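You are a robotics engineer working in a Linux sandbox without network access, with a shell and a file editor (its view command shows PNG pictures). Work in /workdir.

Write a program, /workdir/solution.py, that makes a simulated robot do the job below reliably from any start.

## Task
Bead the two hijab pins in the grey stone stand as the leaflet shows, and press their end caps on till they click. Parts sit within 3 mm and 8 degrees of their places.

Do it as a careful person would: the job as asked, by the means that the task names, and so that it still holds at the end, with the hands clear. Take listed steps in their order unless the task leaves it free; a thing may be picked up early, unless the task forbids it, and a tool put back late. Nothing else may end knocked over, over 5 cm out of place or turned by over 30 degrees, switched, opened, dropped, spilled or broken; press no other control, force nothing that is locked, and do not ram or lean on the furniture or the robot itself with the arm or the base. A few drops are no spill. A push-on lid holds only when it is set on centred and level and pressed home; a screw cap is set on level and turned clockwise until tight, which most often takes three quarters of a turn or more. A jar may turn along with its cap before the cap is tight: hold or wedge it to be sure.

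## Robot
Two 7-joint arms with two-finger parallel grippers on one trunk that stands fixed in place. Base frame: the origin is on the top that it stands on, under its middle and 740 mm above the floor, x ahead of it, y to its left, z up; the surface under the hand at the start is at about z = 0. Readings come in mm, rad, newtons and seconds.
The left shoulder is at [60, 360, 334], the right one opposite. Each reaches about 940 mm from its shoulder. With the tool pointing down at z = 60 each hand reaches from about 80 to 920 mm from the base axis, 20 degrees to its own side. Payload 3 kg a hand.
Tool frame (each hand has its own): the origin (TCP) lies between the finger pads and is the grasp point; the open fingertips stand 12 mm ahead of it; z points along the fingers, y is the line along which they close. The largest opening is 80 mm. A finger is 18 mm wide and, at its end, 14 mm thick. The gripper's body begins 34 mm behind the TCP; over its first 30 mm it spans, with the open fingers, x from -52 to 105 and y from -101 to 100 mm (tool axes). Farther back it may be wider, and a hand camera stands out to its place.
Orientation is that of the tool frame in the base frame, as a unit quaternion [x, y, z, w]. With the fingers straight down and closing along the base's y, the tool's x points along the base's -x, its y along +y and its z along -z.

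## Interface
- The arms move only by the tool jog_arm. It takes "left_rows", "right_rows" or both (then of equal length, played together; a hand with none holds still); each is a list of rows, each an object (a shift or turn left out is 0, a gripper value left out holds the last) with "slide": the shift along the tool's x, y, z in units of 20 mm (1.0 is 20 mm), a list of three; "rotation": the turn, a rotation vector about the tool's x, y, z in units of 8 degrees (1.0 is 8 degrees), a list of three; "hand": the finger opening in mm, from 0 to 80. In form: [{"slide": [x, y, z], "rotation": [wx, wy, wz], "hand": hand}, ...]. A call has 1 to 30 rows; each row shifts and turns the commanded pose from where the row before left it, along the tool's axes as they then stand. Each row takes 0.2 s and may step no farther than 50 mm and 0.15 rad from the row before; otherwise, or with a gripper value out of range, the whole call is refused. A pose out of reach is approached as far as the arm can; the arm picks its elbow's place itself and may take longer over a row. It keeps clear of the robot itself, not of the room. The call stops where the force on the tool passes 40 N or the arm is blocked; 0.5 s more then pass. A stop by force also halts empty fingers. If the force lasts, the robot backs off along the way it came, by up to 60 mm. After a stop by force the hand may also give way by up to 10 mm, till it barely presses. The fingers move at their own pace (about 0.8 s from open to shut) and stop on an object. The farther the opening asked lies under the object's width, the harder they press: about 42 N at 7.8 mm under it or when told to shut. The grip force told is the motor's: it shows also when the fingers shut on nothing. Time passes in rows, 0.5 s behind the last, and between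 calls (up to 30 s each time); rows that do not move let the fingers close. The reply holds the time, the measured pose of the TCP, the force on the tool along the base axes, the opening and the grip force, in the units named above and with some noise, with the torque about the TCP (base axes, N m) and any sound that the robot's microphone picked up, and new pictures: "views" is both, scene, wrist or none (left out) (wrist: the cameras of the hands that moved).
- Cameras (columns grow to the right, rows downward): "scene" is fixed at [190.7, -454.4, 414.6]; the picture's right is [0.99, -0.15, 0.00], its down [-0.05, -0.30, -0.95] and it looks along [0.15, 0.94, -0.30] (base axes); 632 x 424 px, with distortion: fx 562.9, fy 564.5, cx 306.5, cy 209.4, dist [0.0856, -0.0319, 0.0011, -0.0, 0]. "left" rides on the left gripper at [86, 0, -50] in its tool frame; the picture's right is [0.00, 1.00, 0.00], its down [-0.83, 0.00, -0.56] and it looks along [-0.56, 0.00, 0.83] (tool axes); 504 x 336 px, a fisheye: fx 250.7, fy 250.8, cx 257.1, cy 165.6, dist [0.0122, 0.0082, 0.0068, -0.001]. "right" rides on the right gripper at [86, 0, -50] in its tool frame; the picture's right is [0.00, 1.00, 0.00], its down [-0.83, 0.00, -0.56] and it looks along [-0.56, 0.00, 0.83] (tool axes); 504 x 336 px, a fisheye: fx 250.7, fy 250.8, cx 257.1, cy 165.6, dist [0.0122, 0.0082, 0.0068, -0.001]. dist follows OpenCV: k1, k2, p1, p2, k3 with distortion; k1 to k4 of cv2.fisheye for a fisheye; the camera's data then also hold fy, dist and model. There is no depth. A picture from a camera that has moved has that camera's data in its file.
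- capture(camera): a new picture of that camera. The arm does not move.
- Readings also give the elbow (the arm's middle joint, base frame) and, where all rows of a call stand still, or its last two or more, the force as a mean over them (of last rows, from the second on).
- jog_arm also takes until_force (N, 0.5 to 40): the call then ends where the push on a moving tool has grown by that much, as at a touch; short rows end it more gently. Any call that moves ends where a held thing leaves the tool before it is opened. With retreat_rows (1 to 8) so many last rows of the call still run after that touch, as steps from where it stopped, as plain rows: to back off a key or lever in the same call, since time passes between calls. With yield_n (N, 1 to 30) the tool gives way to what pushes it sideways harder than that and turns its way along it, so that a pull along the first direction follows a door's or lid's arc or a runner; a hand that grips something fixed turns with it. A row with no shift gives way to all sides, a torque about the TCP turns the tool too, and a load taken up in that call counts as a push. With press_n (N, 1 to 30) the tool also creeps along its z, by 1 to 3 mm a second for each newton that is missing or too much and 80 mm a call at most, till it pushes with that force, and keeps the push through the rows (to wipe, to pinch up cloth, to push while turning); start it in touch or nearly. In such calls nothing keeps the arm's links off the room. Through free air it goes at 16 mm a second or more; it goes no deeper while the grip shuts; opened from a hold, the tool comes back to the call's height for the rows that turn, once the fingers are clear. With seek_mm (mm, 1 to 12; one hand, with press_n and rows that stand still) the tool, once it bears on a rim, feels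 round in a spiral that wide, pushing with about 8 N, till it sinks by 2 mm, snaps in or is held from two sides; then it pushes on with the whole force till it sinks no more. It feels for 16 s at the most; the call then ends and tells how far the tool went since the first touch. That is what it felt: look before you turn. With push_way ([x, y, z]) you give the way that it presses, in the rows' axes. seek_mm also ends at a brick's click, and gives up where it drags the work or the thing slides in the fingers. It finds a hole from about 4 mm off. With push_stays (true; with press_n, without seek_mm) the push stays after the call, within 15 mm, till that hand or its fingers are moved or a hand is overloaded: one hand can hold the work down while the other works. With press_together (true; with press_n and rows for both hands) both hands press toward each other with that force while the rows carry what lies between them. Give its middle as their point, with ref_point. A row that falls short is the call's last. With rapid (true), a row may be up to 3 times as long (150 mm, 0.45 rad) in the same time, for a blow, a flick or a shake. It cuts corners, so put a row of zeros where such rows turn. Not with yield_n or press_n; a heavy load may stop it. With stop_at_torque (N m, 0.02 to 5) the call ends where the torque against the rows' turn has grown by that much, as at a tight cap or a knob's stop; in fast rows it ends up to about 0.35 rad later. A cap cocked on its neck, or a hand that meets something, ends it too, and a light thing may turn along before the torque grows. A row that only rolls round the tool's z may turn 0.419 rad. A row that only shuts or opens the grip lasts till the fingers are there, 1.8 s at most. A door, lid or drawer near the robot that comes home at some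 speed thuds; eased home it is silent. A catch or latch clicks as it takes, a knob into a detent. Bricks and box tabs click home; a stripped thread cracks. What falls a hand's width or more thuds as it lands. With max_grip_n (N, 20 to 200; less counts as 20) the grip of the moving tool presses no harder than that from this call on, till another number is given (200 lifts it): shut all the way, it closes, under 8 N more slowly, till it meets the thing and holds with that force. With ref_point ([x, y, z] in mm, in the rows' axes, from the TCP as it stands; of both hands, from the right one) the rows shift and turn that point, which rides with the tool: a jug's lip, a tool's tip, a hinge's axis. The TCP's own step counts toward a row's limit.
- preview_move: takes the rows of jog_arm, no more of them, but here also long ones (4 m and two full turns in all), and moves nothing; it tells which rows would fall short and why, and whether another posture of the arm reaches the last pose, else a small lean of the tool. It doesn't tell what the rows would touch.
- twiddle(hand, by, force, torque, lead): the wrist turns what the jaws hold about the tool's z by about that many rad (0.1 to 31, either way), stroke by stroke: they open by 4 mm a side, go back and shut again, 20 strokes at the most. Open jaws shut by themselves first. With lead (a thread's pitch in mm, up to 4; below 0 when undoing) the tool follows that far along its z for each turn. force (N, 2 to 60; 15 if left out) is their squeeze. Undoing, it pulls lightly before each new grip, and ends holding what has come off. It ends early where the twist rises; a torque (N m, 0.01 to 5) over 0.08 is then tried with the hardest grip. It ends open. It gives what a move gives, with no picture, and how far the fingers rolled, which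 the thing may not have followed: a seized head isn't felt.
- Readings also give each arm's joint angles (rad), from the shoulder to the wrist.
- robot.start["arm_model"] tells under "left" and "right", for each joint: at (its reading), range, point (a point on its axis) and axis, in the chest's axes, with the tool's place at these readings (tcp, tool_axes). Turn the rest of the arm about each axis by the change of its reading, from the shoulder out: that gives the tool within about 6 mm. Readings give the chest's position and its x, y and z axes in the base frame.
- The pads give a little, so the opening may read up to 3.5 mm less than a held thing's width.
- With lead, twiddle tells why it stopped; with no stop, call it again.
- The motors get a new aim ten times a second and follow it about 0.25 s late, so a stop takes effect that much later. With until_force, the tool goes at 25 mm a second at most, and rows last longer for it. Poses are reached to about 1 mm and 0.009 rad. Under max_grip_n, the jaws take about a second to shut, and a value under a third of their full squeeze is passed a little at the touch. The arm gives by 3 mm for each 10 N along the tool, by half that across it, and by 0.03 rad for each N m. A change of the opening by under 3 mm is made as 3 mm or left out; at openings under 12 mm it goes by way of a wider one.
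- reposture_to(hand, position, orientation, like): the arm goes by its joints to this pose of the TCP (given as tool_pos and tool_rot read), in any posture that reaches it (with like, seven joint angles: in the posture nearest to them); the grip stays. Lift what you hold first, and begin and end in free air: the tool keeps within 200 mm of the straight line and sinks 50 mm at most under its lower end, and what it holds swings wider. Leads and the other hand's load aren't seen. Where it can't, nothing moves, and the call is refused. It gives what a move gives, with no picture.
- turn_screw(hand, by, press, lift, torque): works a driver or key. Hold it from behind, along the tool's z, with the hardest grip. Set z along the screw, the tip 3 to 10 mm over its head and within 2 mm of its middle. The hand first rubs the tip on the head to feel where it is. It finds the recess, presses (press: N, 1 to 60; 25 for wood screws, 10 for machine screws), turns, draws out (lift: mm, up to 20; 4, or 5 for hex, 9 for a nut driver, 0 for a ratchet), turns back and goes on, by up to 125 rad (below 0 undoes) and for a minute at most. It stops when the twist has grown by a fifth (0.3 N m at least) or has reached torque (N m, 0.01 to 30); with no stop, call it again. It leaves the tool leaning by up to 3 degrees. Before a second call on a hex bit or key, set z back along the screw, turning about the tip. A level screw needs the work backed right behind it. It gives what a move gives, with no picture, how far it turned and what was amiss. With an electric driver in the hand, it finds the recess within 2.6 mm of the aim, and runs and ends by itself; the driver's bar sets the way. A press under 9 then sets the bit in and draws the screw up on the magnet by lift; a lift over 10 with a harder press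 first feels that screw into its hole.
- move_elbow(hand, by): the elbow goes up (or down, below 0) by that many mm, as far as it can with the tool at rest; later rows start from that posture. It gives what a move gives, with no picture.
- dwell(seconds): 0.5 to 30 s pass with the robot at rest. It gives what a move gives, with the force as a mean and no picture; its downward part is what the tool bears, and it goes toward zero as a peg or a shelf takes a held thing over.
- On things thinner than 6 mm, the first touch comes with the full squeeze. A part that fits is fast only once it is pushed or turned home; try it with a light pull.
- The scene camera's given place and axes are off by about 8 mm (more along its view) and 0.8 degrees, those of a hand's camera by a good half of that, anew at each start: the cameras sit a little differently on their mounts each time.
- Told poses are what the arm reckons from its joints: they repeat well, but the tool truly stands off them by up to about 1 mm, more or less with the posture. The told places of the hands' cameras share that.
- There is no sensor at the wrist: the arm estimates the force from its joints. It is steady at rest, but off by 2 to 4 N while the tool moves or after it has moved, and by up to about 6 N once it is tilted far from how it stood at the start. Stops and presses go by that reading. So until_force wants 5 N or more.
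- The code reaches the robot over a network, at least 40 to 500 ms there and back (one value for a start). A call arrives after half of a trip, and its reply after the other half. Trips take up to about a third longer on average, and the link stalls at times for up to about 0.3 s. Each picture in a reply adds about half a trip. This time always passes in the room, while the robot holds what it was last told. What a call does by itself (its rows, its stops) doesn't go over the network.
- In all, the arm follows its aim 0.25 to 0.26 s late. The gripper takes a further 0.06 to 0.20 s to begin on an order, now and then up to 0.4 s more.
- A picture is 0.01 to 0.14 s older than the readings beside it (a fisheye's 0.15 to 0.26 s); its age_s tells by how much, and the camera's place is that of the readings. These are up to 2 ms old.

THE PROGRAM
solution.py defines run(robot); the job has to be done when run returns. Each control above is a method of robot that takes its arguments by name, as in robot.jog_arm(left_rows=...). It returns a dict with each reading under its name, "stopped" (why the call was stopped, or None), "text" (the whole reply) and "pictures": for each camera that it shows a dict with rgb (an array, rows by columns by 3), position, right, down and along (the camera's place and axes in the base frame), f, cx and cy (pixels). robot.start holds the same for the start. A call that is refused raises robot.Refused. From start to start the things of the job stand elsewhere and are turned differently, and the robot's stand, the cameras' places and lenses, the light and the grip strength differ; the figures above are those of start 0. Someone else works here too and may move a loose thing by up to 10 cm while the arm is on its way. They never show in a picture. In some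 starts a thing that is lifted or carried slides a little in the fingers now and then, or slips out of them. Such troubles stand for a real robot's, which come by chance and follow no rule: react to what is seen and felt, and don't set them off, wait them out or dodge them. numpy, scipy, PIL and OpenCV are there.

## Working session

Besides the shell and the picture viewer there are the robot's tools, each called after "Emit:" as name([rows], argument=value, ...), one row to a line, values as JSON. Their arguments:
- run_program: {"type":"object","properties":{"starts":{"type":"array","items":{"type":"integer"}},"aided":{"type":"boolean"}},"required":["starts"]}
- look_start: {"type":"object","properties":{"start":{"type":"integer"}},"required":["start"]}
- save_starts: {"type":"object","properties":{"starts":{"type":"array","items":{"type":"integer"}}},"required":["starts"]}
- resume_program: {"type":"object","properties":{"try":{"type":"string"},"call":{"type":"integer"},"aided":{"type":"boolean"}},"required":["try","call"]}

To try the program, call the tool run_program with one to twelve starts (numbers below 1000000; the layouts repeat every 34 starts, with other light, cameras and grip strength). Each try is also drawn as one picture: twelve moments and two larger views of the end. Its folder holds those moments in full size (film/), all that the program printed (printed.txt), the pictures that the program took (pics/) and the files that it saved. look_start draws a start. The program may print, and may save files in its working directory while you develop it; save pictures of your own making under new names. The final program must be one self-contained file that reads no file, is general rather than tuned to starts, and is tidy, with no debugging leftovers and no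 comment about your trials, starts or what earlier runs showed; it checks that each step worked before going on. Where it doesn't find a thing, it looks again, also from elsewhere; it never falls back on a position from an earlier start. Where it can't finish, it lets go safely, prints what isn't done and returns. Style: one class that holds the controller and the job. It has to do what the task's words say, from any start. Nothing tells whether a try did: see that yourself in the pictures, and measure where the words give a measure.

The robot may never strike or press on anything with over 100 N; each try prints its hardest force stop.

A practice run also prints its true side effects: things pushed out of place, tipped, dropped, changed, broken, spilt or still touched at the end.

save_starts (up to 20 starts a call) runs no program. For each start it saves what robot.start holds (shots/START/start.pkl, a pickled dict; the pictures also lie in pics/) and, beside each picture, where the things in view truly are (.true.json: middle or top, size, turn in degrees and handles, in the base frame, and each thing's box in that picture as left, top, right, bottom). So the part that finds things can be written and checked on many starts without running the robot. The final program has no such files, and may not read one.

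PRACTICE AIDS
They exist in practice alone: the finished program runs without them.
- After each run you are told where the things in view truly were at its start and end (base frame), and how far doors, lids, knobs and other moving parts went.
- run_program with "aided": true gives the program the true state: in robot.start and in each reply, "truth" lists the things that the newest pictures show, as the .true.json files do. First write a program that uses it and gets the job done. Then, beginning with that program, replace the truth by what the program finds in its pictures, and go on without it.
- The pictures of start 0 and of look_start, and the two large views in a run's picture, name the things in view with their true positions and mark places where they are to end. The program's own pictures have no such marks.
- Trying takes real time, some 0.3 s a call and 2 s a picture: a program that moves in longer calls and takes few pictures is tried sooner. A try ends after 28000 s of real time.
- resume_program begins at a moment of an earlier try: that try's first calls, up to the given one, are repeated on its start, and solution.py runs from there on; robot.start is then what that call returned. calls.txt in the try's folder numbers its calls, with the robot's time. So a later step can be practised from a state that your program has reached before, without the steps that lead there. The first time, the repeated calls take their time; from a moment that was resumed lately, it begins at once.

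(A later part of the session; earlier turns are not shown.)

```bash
        self.jog(hand, flat(self.pose(hand)[0]) + (home - 3) * UP, rot, 1.5, touch=5)
        if self.pose(hand)[0][2] > home + 3:
            raise Setback(f"the {pin.colour} pin jammed in its seat")
        pin.pos, pin.box, pin.done = self.seat(self.stand, pin.metal), "stand", True
        self.release(put)
        if self.find_tip(pin, [self.look(hand)], seat, 30)[1] < 0.2:
            pin.pos, pin.box, pin.done = None, None, False
            raise Setback(f"the {pin.colour} pin is not in its seat")

    def fit_part(self, part):
        """Thread a bead onto its pin, or press a cap onto it."""
        pin = self.pins[part.metal]
        plan = self.fetch(part)
        hand = plan.hand
        self.hover(plan)
        views = self.two_looks(hand)
        seat = self.seat(self.confirm_box("stand", views), part.metal)
        bare = PIN_LENGTH[pin.colour] - PIN_BELOW_COLLAR - self.stack(pin)
        tip, _ = self.find_tip(pin, views, seat, bare)
        centre, axis, _ = self.in_hand(views)
        mouth = centre - axis * HEIGHT[part.kind] / 2
        offsets = [(0, 0), (1.3, 0), (-1.3, 0), (0, 1.3), (0, -1.3), (2.6, 0), (-2.6, 0)]
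        self.lower_onto(plan, mouth, tip, offsets, 7)
        rest = flat(tip) + (seat[2] + self.stack(pin) + HEIGHT[part.kind] / 2) * UP
        pos, rot = self.pose(hand)
        if part.kind == "bead":
            self.jog(hand, flat(pos) + (plan.point - rot @ centre + 1)[2] * UP, rot, 4, touch=8)
        else:
            self.press_cap(hand, flat(pos) + (rest - rot @ centre)[2] * UP)
        part.pos, part.axis, part.box, part.done = rest, UP, "stand", True
        self.release(plan)
        view = self.look(hand)
        found, clarity = self.search(lambda p: self.part_score(view, part.kind, p, UP + 0 * p), rest, (1.5, 1.5, 0))
        self.colour([view], found, 4.6)

    def press_cap(self, hand, home):
        """Press the held cap straight down until it clicks."""
        for _ in range(5):
            if "click" in self.state["text"]:
                return
            pos, rot = self.pose(hand)
            self.jog(hand, pos - 4 * UP, rot, 0.5, touch=8)
        raise Setback("the cap did not click")

    def recover(self):
        """After a setback: hands up out of the work and empty."""
        for hand in HANDS:
            pos, rot = self.pose(hand)
            if pos[2] < 150 and self.can_shift(hand, 45 * UP):
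                self.jog(hand, pos + 45 * UP, rot, 10, touch=15)
        if self.held and self.held.part.kind != "pin":
            self.put_aside()

    def attempt(self, step, *arguments):
        """Carry out a step, starting it afresh after a setback."""
        for tries in range(5):
            try:
                if tries:
                    self.recover()
                return step(*arguments)
            except Setback as setback:
                print(f"Setback: {setback}.")
        raise Setback("a step keeps failing")

    def work(self):
        self.attempt(self.survey)
        for part in self.parts:
            self.attempt(self.seat_pin if part.kind == "pin" else self.fit_part, part)

    def run(self):
        try:
            self.work()
        except (Setback, self.robot.Refused) as trouble:
            print(f"Giving up: {trouble}.")
        for hand in HANDS:
            try:
                self.recover()
                self.swing(hand, self.parked(hand))
            except (Setback, self.robot.Refused) as trouble:
                print(f"While clearing away: {trouble}.")
        left = [f"{part.colour} {part.kind} ({part.metal})" for part in self.parts if not part.done]
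        print("Not done: " + ", ".join(left) if left else "Both pins are beaded and capped.")


def run(robot):
    PinBeader(robot).run()
E
cat > dev/hook.py <<'E'


# ======== development only ========
import pickle as _pk, time as _tm, traceback as _tb
np.set_printoptions(precision=2, suppress=True, linewidth=220)
_LOG = open('log.txt', 'w'); _EV = []
def _f(a):
    if isinstance(a, SimpleNamespace):
        if hasattr(a, 'heading'): return f'<{a.hand[0]} t{a.tilt} h{a.heading:.0f} c{a.cost:.1f} p{a.point.round()} y{a.hold[1]:.0f}>'
        if hasattr(a, 'kind'): return f'<{a.colour} {a.kind} {None if a.pos is None else a.pos.round(1)} {a.axis.round(2) if a.axis[2]<.999 else ""}>'
        if hasattr(a, 'yaw'): return f'<box {a.pos.round(1)} {np.degrees(a.yaw):.1f} s{a.score:.2f}>'
        return '<v>'
    if isinstance(a, (list, tuple)): return '(' + ' '.join(_f(x) for x in a[:4]) + ')'
    if isinstance(a, (float, np.floating)): return f'{a:.2f}'
    return str(a)
class _Robot:
    def __init__(s, r): s.r = r; s.start = r.start; s.Refused = r.Refused; s.n = 0; s.truth = r.start.get('truth'); s.t = 0
    def __getattr__(s, name):
        def call(**k):
            try: rep = getattr(s.r, name)(**k)
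            except s.Refused as e: print('   REFUSED', name, e, file=_LOG); raise
            s.n += 1; s.t = rep.get('time_s', s.t)
            if rep.get('truth') and name == 'capture': s.truth = rep['truth']
            extra = [l[:170] for l in rep['text'].split('\n') if not l.startswith(('left_', 'right_', 'chest', 'time_s')) and 'allow a turn' not in l and 'so far' not in l and name != 'capture']
            h = k.get('hand') or ('left' if 'left_rows' in k else 'right')
            if name in ('jog_arm', 'reposture_to'): print(f'    .{s.n}', name[:3], h[0], np.array(rep[h + '_tool_pos']), 'F', rep[h + '_wrist_force'], 'g', rep[h + '_finger_gap'], k.get('until_force', ''), *extra, file=_LOG)
            elif extra: print(f'    .{s.n}', name, *extra, file=_LOG)
            if name == 'capture': s.pic = rep['pictures'][k['camera']]
            return rep
        return call
def _near(s, p, names):
    T = [t for t in s.robot.truth or [] if t['name'] in names]
    if not T or p is None: return ''
    t = min(T, key=lambda t: np.linalg.norm(np.array(t['centre'][:2]) - p[:2]) + .3 * abs(t['centre'][2] - p[2])); return f" TRUE {t['centre']} tilt {t['tilt']}"
def _wrap(name, before=False, keep=False):
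    fn = getattr(PinBeader, name)
    def w(s, *a, **k):
        if before: print(f'[{s.robot.n} {s.robot.t:.0f}s] >', name, *map(_f, a), file=_LOG, flush=True)
        pre = _pk.dumps(([_light(x) for x in a], s.mount, s.gain, s.held and {**vars(s.held), 'part': _light(s.held.part)}, {q: v for q, v in s.state.items() if q not in ('pictures', 'text', 'truth')}, s.board)) if keep else None
        r = fn(s, *a, **k); x = ''
        if name == 'inspect': x = _near(s, a[0].pos, ('bead', 'end cap'))
        if name == 'find_tip': x = _near(s, r[0], ('hijab pin',))
        if name == 'in_hand':
            p, R = s.pose(s.held.hand); x = f' was {s.held.pos} {s.held.axis} world {p + R @ r[0]} {R @ r[1]}' + _near(s, p + R @ r[0], ('bead', 'end cap'))
        if name == 'calibrate': x = ' '.join(f'{m[:3]}{np.degrees(m[3:])}' for m in s.mount.values())
        if name in ('survey', 'identify'): x = ' '.join(_f(p) for p in s.parts) + _f([s.stand, s.block, s.board])
        if not before or x: print(f'[{s.robot.n}]  ', name, *[_f(q) for q in a[:1]], '->', _f(r), x, file=_LOG, flush=True)
        if keep: _EV.append((name, s.robot.n, pre, r, s.robot.truth))
        return r
    setattr(PinBeader, name, w)
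def _light(x):
    if isinstance(x, list): return [_light(y) for y in x]
    if isinstance(x, SimpleNamespace) and hasattr(x, 'rgb'): return x.idx
    if isinstance(x, SimpleNamespace) and hasattr(x, 'views'): return SimpleNamespace(**{**vars(x), 'views': _light(x.views)})
    return x
_PICS = []; _look = PinBeader.look
def _lk(s, h):
    v = _look(s, h); v.idx = len(_PICS); _PICS.append((h, s.robot.pic, s.robot.truth, s.robot.n)); return v
PinBeader.look = _lk
for _n in ('survey', 'seat_pin', 'fit_part', 'relay', 'hunt', 'tune', 'pick', 'grasp', 'hover', 'set_down', 'lower_onto', 'recover', 'press_cap'): _wrap(_n, True)
for _n in ('inspect', 'find_tip', 'in_hand', 'confirm_box'): _wrap(_n, keep=True)
_wrap('calibrate')
_print = print
def print(*a, **k):
    _print(*a, **k)
    if 'file' not in k: _print('!!', *a, file=_LOG, flush=True)
def run(robot):
    t = _tm.process_time(); b = PinBeader(_Robot(robot))
    try: b.run()
    except Exception: print(_tb.format_exc()[-900:])
    print('cpu %.0f' % (_tm.process_time() - t)); _LOG.flush()
    _pk.dump((_PICS, _EV, b.mount, b.gain), open('log.pkl', 'wb'))
E
cat > dev/mk.sh <<'E'
cd /workdir; cat src/*.py > out/final.py; if [ "$1" = final ]; then cp out/final.py solution.py; else cat out/final.py dev/hook.py > solution.py; fi; python3 -m py_compile solution.py && wc -l solution.py
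E
sh dev/mk.sh
```

```text
1383 solution.py
```

Emit:
run_program(starts=[17], aided=true)

```text
start 17: the program ran to its end; ended at 71 s after 58 calls; force stops 0; side effects: gold pin is still touched; picture: runs/016_start17/film.png
truly, at the start (base frame, mm): pin stand middle [277.0, 276.0, 26.0], turned -157.0 degrees; hijab pin middle [235.0, 95.0, 55.0], turned -88.0 degrees; bead middle [289.0, 174.0, 5.0], turned -117.0 degrees; bead middle [362.0, 423.0, 5.0], turned -46.0 degrees; bead middle [188.0, 231.0, 5.0], turned -39.0 degrees; bead middle [455.0, 155.0, 10.0], turned 134.0 degrees; hijab pin middle [283.0, 97.0, 50.0], turned -88.0 degrees; bead middle [326.0, 187.0, 5.0], turned -1.0 degrees; bead middle [423.0, 67.0, 5.0], turned -121.0 degrees; bead middle [500.0, 103.0, 5.0], turned -99.0 degrees; end cap middle [281.0, 349.0, 7.0], turned 115.0 degrees; end cap middle [415.0, 414.0, 7.0], turned -176.0 degrees; leaflet middle [636.0, 196.0, 133.0], turned -92.0 degrees; rolled hijab middle [387.0, -50.0, 46.0], turned -115.0 degrees; bead board middle [440.0, 238.0, 3.0], turned -91.0 degrees; rolled hijab middle [387.0, -130.0, 46.0], turned 44.0 degrees
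truly, at the end (base frame, mm): pin stand middle [277.0, 276.0, 26.0], turned -157.0 degrees; hijab pin middle [235.0, 97.0, 118.0], turned -88.0 degrees; bead middle [289.0, 174.0, 5.0], turned -117.0 degrees; bead middle [362.0, 423.0, 5.0], turned -46.0 degrees; bead middle [188.0, 231.0, 5.0], turned -39.0 degrees; bead middle [455.0, 155.0, 10.0], turned 134.0 degrees; hijab pin middle [282.0, 97.0, 50.0], turned -89.0 degrees; bead middle [326.0, 187.0, 5.0], turned -1.0 degrees; bead middle [423.0, 67.0, 5.0], turned -121.0 degrees; bead middle [500.0, 103.0, 5.0], turned -99.0 degrees; end cap middle [281.0, 349.0, 7.0], turned 115.0 degrees; end cap middle [415.0, 414.0, 7.0], turned -176.0 degrees; wooden block middle [258.0, 97.0, 25.0], turned 1.0 degrees; rolled hijab middle [227.0, -50.0, 46.0], turned 111.0 degrees; rolled hijab middle [307.0, -50.0, 46.0], turned 178.0 degrees; rolled hijab middle [387.0, -50.0, 46.0], turned -115.0 degrees

  File "solution.py", line 1219, in seat_pin
    self.hover(put)
    ~~~~~~~~~~^^^^^
  File "solution.py", line 1351, in w
    r = fn(s, *a, **k); x = ''
  File "solution.py", line 761, in hover
    self.travel(plan.hand, plan.above)
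    ~~~~~~~~~~~^^^^^^^^^^^^^^^^^^^^^^^
  File "solution.py", line 708, in travel
    self.swing(hand, goal)
    ~~~~~~~~~~^^^^^^^^^^^^
  File "solution.py", line 711, in swing
    path = self.route(hand, goal)
  File "solution.py", line 659, in route
    [self.follow(hand, q, shift)[3::4] for q in ends for shift in (190 * UP, (110, 0, 110), (0, -110, 110))]
     ~~~~~~~~~~~^^^^^^^^^^^^^^^^
  File "solution.py", line 505, in follow
    path.append(path[-1] + np.linalg.pinv(jacobian) @ np.r_[shift / count / 1000, 0, 0, 0])
                                                            ~~~~~~^~~~~~~
TypeError: unsupported operand type(s) for /: 'tuple' and 'int'

cpu 11
```

```bash
cd /workdir; ls; ls src dev tools runs | head -100; cat src/a_head.py src/b_see.py
```

```text
__pycache__
dev
out
pics
runs
shots
solution.py
src
start0
tools
dev:
build.py
feas.py
hook.py
mk.sh
t_col.py
t_survey.py
v0.py
v1.py
v2.py
v3.py

runs:
002_start1
004_start1
005_start3
006_start1
007_start1
008_start14
009_start1
009_start33
010_start102
010_start104
010_start105
010_start106
010_start107
010_start108
010_start109
010_start110
010_start111
010_start112
010_start113
010_start114
011_start115
011_start116
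011_start117
011_start118
011_start119
011_start120
011_start121
011_start122
011_start123
011_start124
012_start125
012_start126
012_start127
012_start128
012_start129
012_start130
012_start131
012_start132
012_start133
012_start134
013_start1
014_start1
015_start1
016_start17

src:
a_head.py
b_see.py
c_plan.py
d_move.py
e_know.py
f_job.py

tools:
base.py
cam.py
data.py
e1.py
e2.py
e3.py
e4.py
e5.py
e6.py
e7.py
kin.py
links.py
mont.py
truth.py
"""Bead two hijab pins in the stone stand and press their end caps on.

Lengths are in mm and in the base frame. A hand's stance is a heading (the bearing
from the fingers to its camera) and a tilt (camera side raised), both in degrees.
"""
from types import SimpleNamespace

import cv2
import numpy as np
from scipy.ndimage import gaussian_filter1d, maximum_filter
from scipy.optimize import least_squares, linear_sum_assignment
from scipy.sparse.csgraph import dijkstra
from scipy.spatial.distance import cdist
from scipy.spatial.transform import Rotation

# The leaflet's steps: both pins, the beads layer by layer, both caps.
STEPS = [("pin", "gold", "gold"), ("pin", "silver", "silver"),
         ("bead", "green", "gold"), ("bead", "blue", "silver"),
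         ("bead", "white", "gold"), ("bead", "pink", "silver"),
         ("bead", "red", "gold"), ("bead", "black", "silver"),
         ("bead", "white", "gold"),
         ("cap", "gold", "gold"), ("cap", "silver", "silver")]

# Sizes. A profile lists (radius, height) about a part's middle.
PIN_LENGTH = {"gold": 104.0, "silver": 94.0}
PIN_BELOW_COLLAR, COLLAR_HEIGHT, PIN_RADIUS = 47.0, 9.0, 1.4
HEIGHT = {"bead": 10.0, "cap": 14.0}
PROFILE = {"bead": np.array([(4, 5), (6, 4.6), (7, 3.3), (7.5, 1.2),
                             (7.5, -1.2), (7, -3.3), (6, -4.6), (4, -5)]),
           "cap": np.array([(0, 7), (2.3, 6.55), (4.2, 5.25), (5.5, 3.3), (6, 1), (6, -6.3), (5.5, -7)])}
BORE_RADIUS = 2.1
STAND = dict(size=(110, 55, 52), pitch=56, ring=11, hue=(0.04, 0.01))
BLOCK = dict(size=(100, 60, 50), pitch=48, ring=10, hue=(0.36, 0.56))
BOARD = dict(size=(220, 115, 5), ring=0)
ROLL_RADIUS, ROLL_HEIGHT = 24.0, 92.0
LEAFLET_WIDTH, LEAFLET_DEPTH, LEAFLET_SLOPE = 420.0, 193.0, 65.0
WALL_GAP, RING_RISE = 19.0, 0.0

# Colours are brightness, red minus green and yellow minus blue; a hue is the last two over the first.
OPPONENT = np.array([[1 / 3, 1 / 3, 1 / 3], [1.2, -1.2, 0], [0.6, 0.6, -1.2]])
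TABLE_RGB, TABLE_HUE = (1.15, 1.0, 0.87), (0.18, 0.24)
# How each part looks: log brightness against its surroundings, hue, unevenness.
LOOKS = {"green": (-0.32, -0.60, 0.11, 0.11), "white": (0.53, 0.08, 0.12, 0.07), "red": (-0.27, 1.12, 0.55, 0.10),
         "blue": (-0.19, -0.19, -0.71, 0.09), "pink": (0.29, 0.50, 0.18, 0.09), "black": (-0.77, 0.10, 0.10, 0.13),
         "gold": (-0.35, 0.51, 1.06, 0.34), "silver": (-0.02, 0.11, 0.14, 0.32)}

# The arms. The left one mirrors the right one. Links and hand are spheres (x, y, z, radius).
HANDS = ("left", "right")
SHOULDER = {"left": np.array([60, 360, 334.0]), "right": np.array([60, -360, 334.0])}
SIGN = {"left": np.array([-1, 1, -1, 1, -1, 1, -1]), "right": np.ones(7)}
LOW = np.array([-2.862, -1.728, -2.862, 0.105, -2.862, -0.576, -3.648])
HIGH = np.array([2.862, 1.728, 2.862, 3.037, 2.862, 3.124, 2.077])
UPPER_ARM, FOREARM, WRIST = np.array([82.5, 0, 316]), np.array([-82.5, 0, 384]), np.array([-88, 0, 207.0])
LINKS = [
    np.r_[np.linspace((0, 0, -334, 76), (0, 0, -190, 58), 5), np.linspace((0, 0, -150, 57), (0, 0, -40, 57), 3),
          [(-50, 0, -300, 80), (-80, 0, -300, 70)]],
    np.r_[np.linspace((0, -72, 0, 58), (0, 72, 0, 58), 4), [(0, -35, -60, 57)]],
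    np.r_[np.linspace((0, 0, 80, 60), (0, 0, 230, 58), 4), [(40, 25, 275, 58)],
          np.linspace((82.5, -55, 316, 57), (82.5, 55, 316, 57), 3)],
    np.r_[[(-40, -25, 45, 58)], np.linspace((-82.5, 0, 100, 58), (-82.5, 0, 170, 58), 3)],
    np.r_[np.linspace((0, 35, -175, 45), (0, 78, -110, 32), 3), [(0, 88, -65, 32), (0, 88, -30, 38)],
          np.linspace((0, -5, 0, 48), (0, 82, 0, 48), 4)],
    np.r_[[(-45, 0, 0, 46)], np.linspace((-88, 0, -40, 44), (-88, 0, 65, 46), 4)]]
PALM = np.array(
    [(0, y, z, 25) for y in np.linspace(-79, 79, 7) for z in (-58, -88)]
    + [(x, y, -38, 5) for x in (-18, 18) for y in np.linspace(-97, 97, 11)]
    + [(x, y, z, 5) for x, w in ((-48, 15), (111, 11)) for y in (-w, w) for z in (-48, -82)]
    + [(-32, 0, -63, 21), (40, 0, -72, 20), (68, 0, -68, 20), (94, 0, -66, 22), (0, 0, -130, 47), (0, 0, -162, 47)]
    + [(0, y, -138, 26) for y in (-72, -45, 45, 72)])
FINGER = np.array([(x, y, 12, 0) for x in (-9, 9) for y in (0, 7, 14)]
                  + [(x, 7, z, 7) for x in (-3, 3) for z in (4, -4)] + [(0, 14, -14, 13), (0, 15, -27, 14)])
MAST = np.array([(-45, 0, z, 75 if z < 150 else 55) for z in range(0, 800, 50)])
PARK = {"left": ((330, 385, 520), 185, 20), "right": ((330, -170, 360), 215, 25)}
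# Where the hands look over the table from: (x, y, z) and heading, the cameras facing down.
LOOKOUTS = {"left": [((290, 400, 240), 195), ((440, 410, 230), 215), ((550, 370, 240), 165),
                     ((540, 170, 240), 190), ((390, 190, 230), 135), ((230, 170, 230), 150)],
            "right": [((300, 40, 230), 215), ((470, 30, 230), 265), ((450, 220, 230), 200), ((260, 230, 230), 255)]}
CAMERA_POS, CAMERA_AXIS = np.array([86, 0, -50.0]), np.array([-0.56, 0, 0.83])
OPEN = 24.0
UP = np.array([0, 0, 1.0])


def unit(v):
    return v / (np.linalg.norm(v, axis=-1, keepdims=True) + 1e-9)


def flat(v):
    return v * np.array([1, 1, 0])


def circle(n):
    angle = np.arange(n) * 2 * np.pi / n
    return np.stack([np.cos(angle), np.sin(angle)], -1)


def turn(axis, angle):
    """Rotation matrices about y or z, for any array of angles in rad."""
    i, j = (2, 0) if axis == "y" else (0, 1)
    out = np.tile(np.eye(3), np.shape(angle) + (1, 1))
    out[..., i, i] = out[..., j, j] = np.cos(angle)
    out[..., j, i], out[..., i, j] = np.sin(angle), -np.sin(angle)
    return out


def stance(heading, tilt):
    return turn("z", np.radians(heading + 180)) @ turn("y", np.radians(tilt)) @ np.diag([-1.0, 1, -1])


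def solid(centre, half, rot=np.eye(3), radius=0.0, weight=1.0):
    """A box whose upright edges are rounded outward by radius; weight scales distances to it."""
    return np.r_[centre, half, np.ravel(rot), radius, weight]


TABLE = solid((400, 0, -50), (2000, 2000, 50), weight=12)


class Setback(RuntimeError):
    """A step did not work out and has to be tried afresh."""


class PinBeader:
    """The two arms, what they have seen of the table, and the job."""

    def __init__(self, robot):
        self.robot, self.state = robot, robot.start
        self.mount = {hand: np.zeros(6) for hand in HANDS}
        self.gain = {hand: np.ones(3) for hand in HANDS}
        self.marks, self.barred, self.tuned = [], [], set()
        self.room = [TABLE, solid((500, 0, 0), (350, 2000, 130)), solid((0, 1045, 0), (2000, 500, 2000))]
        self.stand = self.block = self.board = self.held = None
        self.parts = [SimpleNamespace(kind=kind, colour=colour, metal=metal, pos=None, axis=UP, last_seen=None,
                                      views=[], box=None, done=False) for kind, colour, metal in STEPS]
        self.pins = {part.metal: part for part in self.parts if part.kind == "pin"}

    # ------------------------------------------------------------------ pictures

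    def look(self, hand):
        """A picture from a hand at rest."""
        self.state = self.robot.dwell(seconds=0.5)
        return self.view(hand, self.robot.capture(camera=hand)["pictures"][hand])

    def view(self, hand, picture):
        view = SimpleNamespace(
            hand=hand, pos=np.array(picture["position"], float),
            axes=np.array([picture["right"], picture["down"], picture["along"]], float),
            centre=np.array([picture["cx"], picture["cy"]]), focal=np.array([picture["f"], picture["fy"]]),
            lens=np.r_[picture["dist"][::-1], 1], rgb=cv2.GaussianBlur(picture["rgb"].astype(np.float32), (0, 0), 0.6))
        self.develop(view)
        return view

    def develop(self, view):
        view.img = (view.rgb * self.gain[view.hand] @ OPPONENT.T).astype(np.float32)

    def balance(self, views):
        """Take out each camera's brightness and colour cast, going by the table top."""
        points = self.grid(0, 8)[22:64, 30:80]
        for hand in HANDS:
            table = [self.sample(v.rgb, self.project(v, points))[self.sees(v, points)] for v in views if v.hand == hand]
            self.gain[hand] = TABLE_RGB / np.median(np.concatenate(table), 0)
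        for view in views:
            self.develop(view)

    def camera(self, view):
        """The camera's place and axes, corrected for how it sits on its mount."""
        mount = self.mount[view.hand]
        return view.pos + mount[:3] @ view.axes, cv2.Rodrigues(mount[3:])[0] @ view.axes

    def project(self, view, points):
        pos, axes = self.camera(view)
        local = (points - pos) @ axes.T
        r = np.hypot(local[..., 0], local[..., 1]) + 1e-9
        angle = np.arctan2(r, local[..., 2])
        return view.centre + view.focal * local[..., :2] * (angle * np.polyval(view.lens, angle ** 2) / r)[..., None]

    def sees(self, view, points, far=480):
        """Whether points are in the picture, near enough and not behind the fingers."""
        pixels = self.project(view, points)
        u, v = pixels[..., 0], pixels[..., 1]
        return ((u > 5) & (u < 498) & (v > 5) & (v < 232) & (np.linalg.norm(pixels - view.centre, axis=-1) < 262)
                & (np.linalg.norm(points - view.pos, axis=-1) < far))

    @staticmethod
    def sample(image, pixels):
        grid = pixels.astype(np.float32).reshape(-1, pixels.shape[-2], 2)
        values = cv2.remap(image, grid, None, cv2.INTER_LINEAR, borderMode=cv2.BORDER_REPLICATE)
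        return values.reshape(pixels.shape[:-1] + image.shape[2:])

    @staticmethod
    def contrast(a, b):
        return np.linalg.norm(a - b, axis=-1) / (a[..., 0] + b[..., 0] + 0.3)

    @staticmethod
    def hue(colour):
        return colour[..., 1:] / (colour[..., :1] + 0.02)

    @staticmethod
    def grid(z, step):
        x, y = np.meshgrid(np.arange(-20, 700, step), np.arange(-130, 740, step), indexing="ij")
        return np.dstack([x, y, np.full(x.shape, float(z))])

    def top_view(self, views, z):
        """A map of the level z: what stands at that height is sharp in it."""
        points = self.grid(z, 2)
        seen = np.array([self.sees(v, points, 560) for v in views])[..., None]
        layers = np.sort(np.where(seen, [self.sample(v.img, self.project(v, points)) for v in views], np.inf), 0)
        count = seen.sum(0, keepdims=True)
        middle = sum(np.take_along_axis(layers, np.maximum(count - k, 0) // 2, 0)[0] for k in (0, 1)) / 2
        return points, np.where(count[0] > 0, middle, OPPONENT @ TABLE_RGB).astype(np.float32)

    # ------------------------------------------------------------------ calibration

    def sighting(self, view, point):
        """The ray on which a view shows a point, in the camera's own axes."""
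        pos, axes = self.camera(view)
        return view, unit(axes @ (point - pos))

    def on_level(self, sighting, z):
        view, ray = sighting
        pos, axes = self.camera(view)
        ray = ray @ axes
        return pos + ray * (z - pos[2]) / ray[2]

    def calibrate(self):
        """Fit the cameras' mounts, and the marks' places, to all sightings of the marks."""
        seen = [(k, view, ray, mark.blur) for k, mark in enumerate(self.marks) for view, ray in mark.sightings]
        if not seen:
            return
        which, rays, blur = (np.array([s[i] for s in seen]) for i in (0, 2, 3))
        arm = np.array([HANDS.index(s[1].hand) for s in seen])
        pos, axes = np.array([s[1].pos for s in seen]), np.array([s[1].axes for s in seen])
        height, doubt = np.array([(mark.height, mark.doubt) for mark in self.marks]).T
        spread = np.array([4, 4, 8, 0.008, 0.008, 0.008])

        def misfit(x):
            mounts, points = x[:12].reshape(2, 6) * spread, x[12:].reshape(-1, 3)
            local = np.einsum("nij,nj->ni", axes, points[which] - pos) - mounts[arm, :3]
            local = Rotation.from_rotvec(mounts[arm, 3:]).apply(local)
            reach = np.linalg.norm(local, axis=1, keepdims=True)
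            off = (local - rays * reach) / np.hypot(0.25, blur[:, None] * reach / 250)
            return np.r_[x[:12], (points[:, 2] - height) / doubt, off.ravel()]

        start = np.concatenate([self.mount[hand] / spread for hand in HANDS] + [mark.pos for mark in self.marks])
        x = least_squares(misfit, start, loss="soft_l1", max_nfev=25).x
        self.mount = dict(zip(HANDS, x[:12].reshape(2, 6) * spread))
        for mark, point in zip(self.marks, x[12:].reshape(-1, 3)):
            mark.pos = point

    # ------------------------------------------------------------------ fitting outlines

    @staticmethod
    def search(score, start, span, rounds=8, count=240):
        """Maximise a score of many guesses at once by sampling ever closer round the best."""
        rng = np.random.default_rng(0)
        guesses = start + np.array(span) * rng.uniform(-1, 1, (4 * count, len(span)))
        guesses[0] = start
        for _ in range(rounds):
            scores = score(guesses)
            elite = guesses[np.argsort(-scores)[:count // 12]]
            parents = elite[(rng.random(count) ** 2 * len(elite)).astype(int)]
            guesses = np.r_[elite, parents + 0.6 * elite.std(0) * rng.normal(size=parents.shape)]
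        return elite[0], float(scores.max())

    @staticmethod
    def fan(axis, count):
        """Evenly spread directions square to an axis."""
        a = unit(np.cross(axis, (0.31, 0.57, 0.76)))
        ring = circle(count)
        return a[..., None, :] * ring[:, :1] + np.cross(axis, a)[..., None, :] * ring[:, 1:]

    def edges(self, view, points, normals):
        """How clearly the picture changes across each point of an outline."""
        pixels = self.project(view, points)
        across = unit(self.project(view, points + 0.3 * normals) - pixels)
        return np.sqrt(self.contrast(self.sample(view.img, pixels + across), self.sample(view.img, pixels - across)))

    def rim(self, view, centres, radius, axes=UP):
        normals = self.fan(axes, 24)
        return self.edges(view, centres[:, None] + radius * normals, normals).mean(1)

    def part_score(self, view, kind, centres, axes, between=None):
        """How well a bead or cap shows at each pose; between is the line of fingers that hide its sides."""
        sight = unit(centres - self.camera(view)[0])
        normals = self.fan(sight, 32)
        along = np.einsum("hnk,hk->hn", normals, axes)[..., None]
        outward = normals - along * axes[:, None]
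        width = np.linalg.norm(outward, axis=-1, keepdims=True)
        widest = PROFILE[kind][np.argmax(width * PROFILE[kind][:, 0] + along * PROFILE[kind][:, 1], -1)]
        outline = centres[:, None] + widest[..., 1:] * axes[:, None] + widest[..., :1] * unit(outward)
        weight = np.ones(outline.shape[:2]) if between is None else np.clip(4.5 - 5 * abs(normals @ between), 0, 1)
        score = (self.edges(view, outline, normals) * weight).sum(1) / weight.sum(1)
        if kind == "bead":
            facing = -(sight * axes).sum(1)
            mouth = centres + np.sign(facing)[:, None] * axes * HEIGHT[kind] / 2
            score += 0.5 * np.minimum(abs(facing) / 0.4, 1) * (self.rim(view, mouth, BORE_RADIUS, axes) - 0.25)
        return score

    def box_score(self, view, box, poses):
        """How well a box's top edge, and its two rings if it has any, show at each (x, y, yaw)."""
        half, steps = np.array(box.size) / 2, np.linspace(-0.9, 0.9, 12)
        normals = np.repeat([(1, 0, 0), (-1, 0, 0), (0, 1, 0), (0, -1, 0)], len(steps), 0)
        outline = (normals + np.cross(UP, normals) * np.tile(steps, 4)[:, None]) * half
        rot = np.swapaxes(turn("z", poses[:, 2]), 1, 2)
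        top = np.c_[poses[:, :2], np.full(len(poses), box.size[2])]
        points = top[:, None] + outline @ rot
        seen = self.sees(view, points, 560)
        score = (self.edges(view, points, normals @ rot) * seen).sum(1) / np.maximum(seen.sum(1), 12)
        for side in (-1, 1) if box.ring else ():
            centres = top + side * box.pitch / 2 * rot[:, 0]
            score += 0.5 * self.rim(view, centres, box.ring) * self.sees(view, centres, 560)
        return score

    def colour(self, views, point, radius):
        """Brightness against the surroundings, hue and unevenness of a round patch."""
        found = []
        for view in views:
            ring = self.fan(unit(point - view.pos), 16)
            inner = self.sample(view.img, self.project(view, point + ring * np.array([0.8, 1])[:, None, None] * radius))
            inner = inner.reshape(-1, 3)
            outer = self.sample(view.img, self.project(view, point + ring * 13))
            middle = np.median(inner, 0)
            found.append([np.log((middle[0] + 0.02) / (np.median(outer[:, 0]) + 0.02)), *self.hue(middle),
                          inner[:, 0].std() / (middle[0] + 0.1)])
        return np.median(found, 0)

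    # ------------------------------------------------------------------ finding things

    def discs(self, view, z, radius, step, on_table):
        """Round patches of a given size at the level z in one view, as (score, sighting)."""
        points = self.grid(z, step)
        top = self.sample(view.img, self.project(view, points))
        soft = cv2.GaussianBlur(top, (0, 0), 1.0)
        plain = np.clip(2 - np.linalg.norm(self.hue(soft) - TABLE_HUE, axis=-1) / 0.09, 0, 1).astype(np.float32)

        def shifted(image, by):
            return cv2.warpAffine(image, np.array([[1, 0, -by[1] / step], [0, 1, -by[0] / step]]),
                                  image.shape[1::-1], borderMode=cv2.BORDER_REPLICATE)

        change, around = [], []
        for way in circle(12):
            outside = shifted(soft, way * (radius + 4))
            change.append(np.maximum(self.contrast(shifted(top, way * (radius - 2.5)), outside),
                                     0.7 * self.contrast(shifted(top, way * (radius - 5)), outside)))
            around.append(shifted(plain, way * (radius + 7)))
        score = np.sqrt(np.sort(change, 0)[1:6]).mean(0) * (np.sort(around, 0)[4:8].mean(0) if on_table else 1)
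        score = cv2.GaussianBlur(score, (0, 0), 1.0)
        peaks = (score == maximum_filter(score, int(2 * radius / step) | 1)) & (score > 0.2) & self.sees(view, points)
        return [(s, self.sighting(view, point)) for s, point in zip(score[peaks], points[peaks])]

    def gather(self, hits, views, z, reach):
        """Marks where most of the views that cover a spot agree on a patch."""
        hits = sorted(hits, key=lambda hit: -hit[0])
        points = np.array([self.on_level(hit[1], z) for hit in hits]).reshape(-1, 3)
        left, marks = np.ones(len(hits), bool), []
        for k, point in enumerate(points):
            if not left[k]:
                continue
            for _ in range(2):
                near = left & (np.linalg.norm(points - point, axis=1) <= reach)
                point = points[near].mean(0)
            left &= ~near
            sightings = list({id(hits[j][1][0]): hits[j][1] for j in np.nonzero(near)[0][::-1]}.values())
            if len(sightings) >= max(2, 0.45 * sum(self.sees(view, point) for view in views)):
                marks.append(SimpleNamespace(pos=point, height=z, doubt=2.5, blur=0.8, sightings=sightings))
        return marks

    @staticmethod
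    def rectangle(points, feature, limit, size, allowed):
        """The (x, y, yaw) at which a feature rises most all round a rectangle; no edge counts over limit."""
        slope = np.array(np.gradient(cv2.GaussianBlur(feature.astype(np.float32), (0, 0), 1.0)))
        slope *= limit / np.maximum(np.hypot(*slope), limit)
        source = -(np.gradient(slope[0], axis=0) + np.gradient(slope[1], axis=1)).astype(np.float32)
        offsets = 2.0 * np.moveaxis(np.mgrid[-64:65, -64:65], 0, -1)
        best = (-np.inf,)
        for yaw in np.radians(np.arange(0, 180, 2)):
            inside = (np.array(size[:2]) / 2 - abs(offsets @ turn("z", yaw)[:2, :2])).min(-1)
            fit = cv2.filter2D(source, -1, np.clip(inside / 2 + 0.5, 0, 1).astype(np.float32)) * allowed
            best = max(best, (fit.max(), *points.reshape(-1, 3)[fit.argmax(), :2], yaw))
        return np.array(best[1:])

    def fit_box(self, box, views, span):
        pose, score = self.search(lambda p: sum(self.box_score(v, box, p) for v in views) / len(views),
                                  np.r_[box.pos[:2], box.yaw], (span, span, span / 70))
        return np.r_[pose[:2], 0], pose[2], score

    def find_box(self, shape, views):
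        """The stand, the block or the board; a ringed box's yaw points from its gold to its silver end."""
        box = SimpleNamespace(**shape)
        points, top = self.top_view(views, box.size[2])
        if box.ring:
            feature, limit = np.exp(-((self.hue(top) - box.hue) ** 2).sum(-1) / 0.03), 0.12
        else:
            feature, limit = np.log(top[..., 0] + 0.05), 0.015
        allowed = self.clearance(np.dstack([points, 0 * points[..., 0]])[:, :, None], self.room[1:]) > 10
        x, y, box.yaw = self.rectangle(points, feature, limit, box.size, allowed)
        box.pos = np.array([x, y, 0])
        views = [v for v in views if self.sees(v, box.pos + box.size[2] * UP, 560)]
        if not views:
            return None
        box.pos, box.yaw, box.score = self.fit_box(box, views, 6)
        if box.ring:
            lift, radius = (0, 8.5) if shape is STAND else (6, 3.5)
            gold, silver = (self.yellowness(views, self.seat(box, metal) + lift * UP, radius) for metal in PIN_LENGTH)
            box.yaw += np.pi * (gold < silver)
        return box if box.score > (0.5 if box.ring else 0.15) else None

    @staticmethod
    def seat(box, metal):
        """The middle of a box's ring for the gold or the silver pin."""
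        return box.pos + turn("z", box.yaw) @ (box.pitch / (-2 if metal == "gold" else 2), 0, box.size[2])

    def yellowness(self, views, point, radius):
        ring = point + radius * self.fan(UP, 16)
        return np.mean([np.median(self.hue(self.sample(v.img, self.project(v, ring)))[:, 1]) for v in views])

    def find_room(self, views):
        """The table, the wall on the left, the leaflets ahead and the other job's things on the right."""
        points, top = self.top_view(views, 0)
        x, y, light = points[:, 0, 0], points[0, :, 1], np.log(top[..., 0] + 0.05)
        drop = gaussian_filter1d(np.median(np.gradient(light[(x > 130) & (x < 480)], axis=1), 0), 1.5)
        edge = y[np.argmin(np.where((y > 450) & (y < 725), drop, 0))]

        rise = np.clip(np.gradient(light, axis=0), 0, 0.15).astype(np.float32)
        ahead = x[(x > 440) & (x < 670)]
        best = (-1,)
        for slant in np.arange(-0.16, 0.16, 0.01):
            lines = np.dstack(np.broadcast_arrays(np.arange(len(y)), (ahead[:, None] - slant * (y - 300) - x[0]) / 2))
            fit = cv2.blur(self.sample(rise, lines), (int(LEAFLET_WIDTH / 2), 1), borderType=cv2.BORDER_CONSTANT)
            fit *= (y > edge - 400) & (y < edge - LEAFLET_WIDTH / 2 + 20)
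            i, j = np.unravel_index(fit.argmax(), fit.shape)
            best = max(best, (fit.max(), ahead[i] - slant * (y[j] - 300), y[j], slant))
        foot = np.array([best[1], best[2], 0])
        face = turn("z", best[3]) @ turn("y", np.radians(90 - LEAFLET_SLOPE))
        self.room = [TABLE, solid((400, edge + WALL_GAP + 500, 0), (2000, 500, 2000)),
                     solid(foot + face @ (96, 0, 130), (100, LEAFLET_WIDTH / 2 + 8, 180), face),
                     solid((foot[0] + LEAFLET_DEPTH + 500, 0, 0), (500, 2000, 2000))]

        hits = [hit for view in views for hit in self.discs(view, ROLL_HEIGHT, ROLL_RADIUS, 3.0, False)]
        rolls = []
        for mark in self.gather(hits, views, ROLL_HEIGHT, 8):
            near = [v for v in views if self.sees(v, mark.pos)] or views
            pos, score = self.search(lambda p: sum(self.rim(v, p, ROLL_RADIUS) for v in near) / len(near),
                                     mark.pos, (5, 5, 0), 5, 120)
            if pos[0] < foot[0] - 40 and pos[1] < edge - 400:
                rolls.append((pos[0], pos[1], score if len(near) > 2 else 0.8 * score))
        plain = [roll for roll in rolls if roll[2] > 0.31]
        if not plain:
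            raise Setback("the rolled hijabs are not in sight")
        far, row, _ = np.max(plain, 0)
        near = min(roll[0] for roll in rolls if roll[2] > 0.31 or (roll[2] > 0.17 and abs(roll[1] - row) < 8))
        self.room += [solid(((near + far) / 2, row - 500, 0), ((far - near) / 2, 500, ROLL_HEIGHT + 3), radius=ROLL_RADIUS + 3),
                      solid((far + 300, row - 510, 0), (300, 500, 70)),
                      solid((foot[0] + 190, row - 510, 0), (200, 500, 270))]
```

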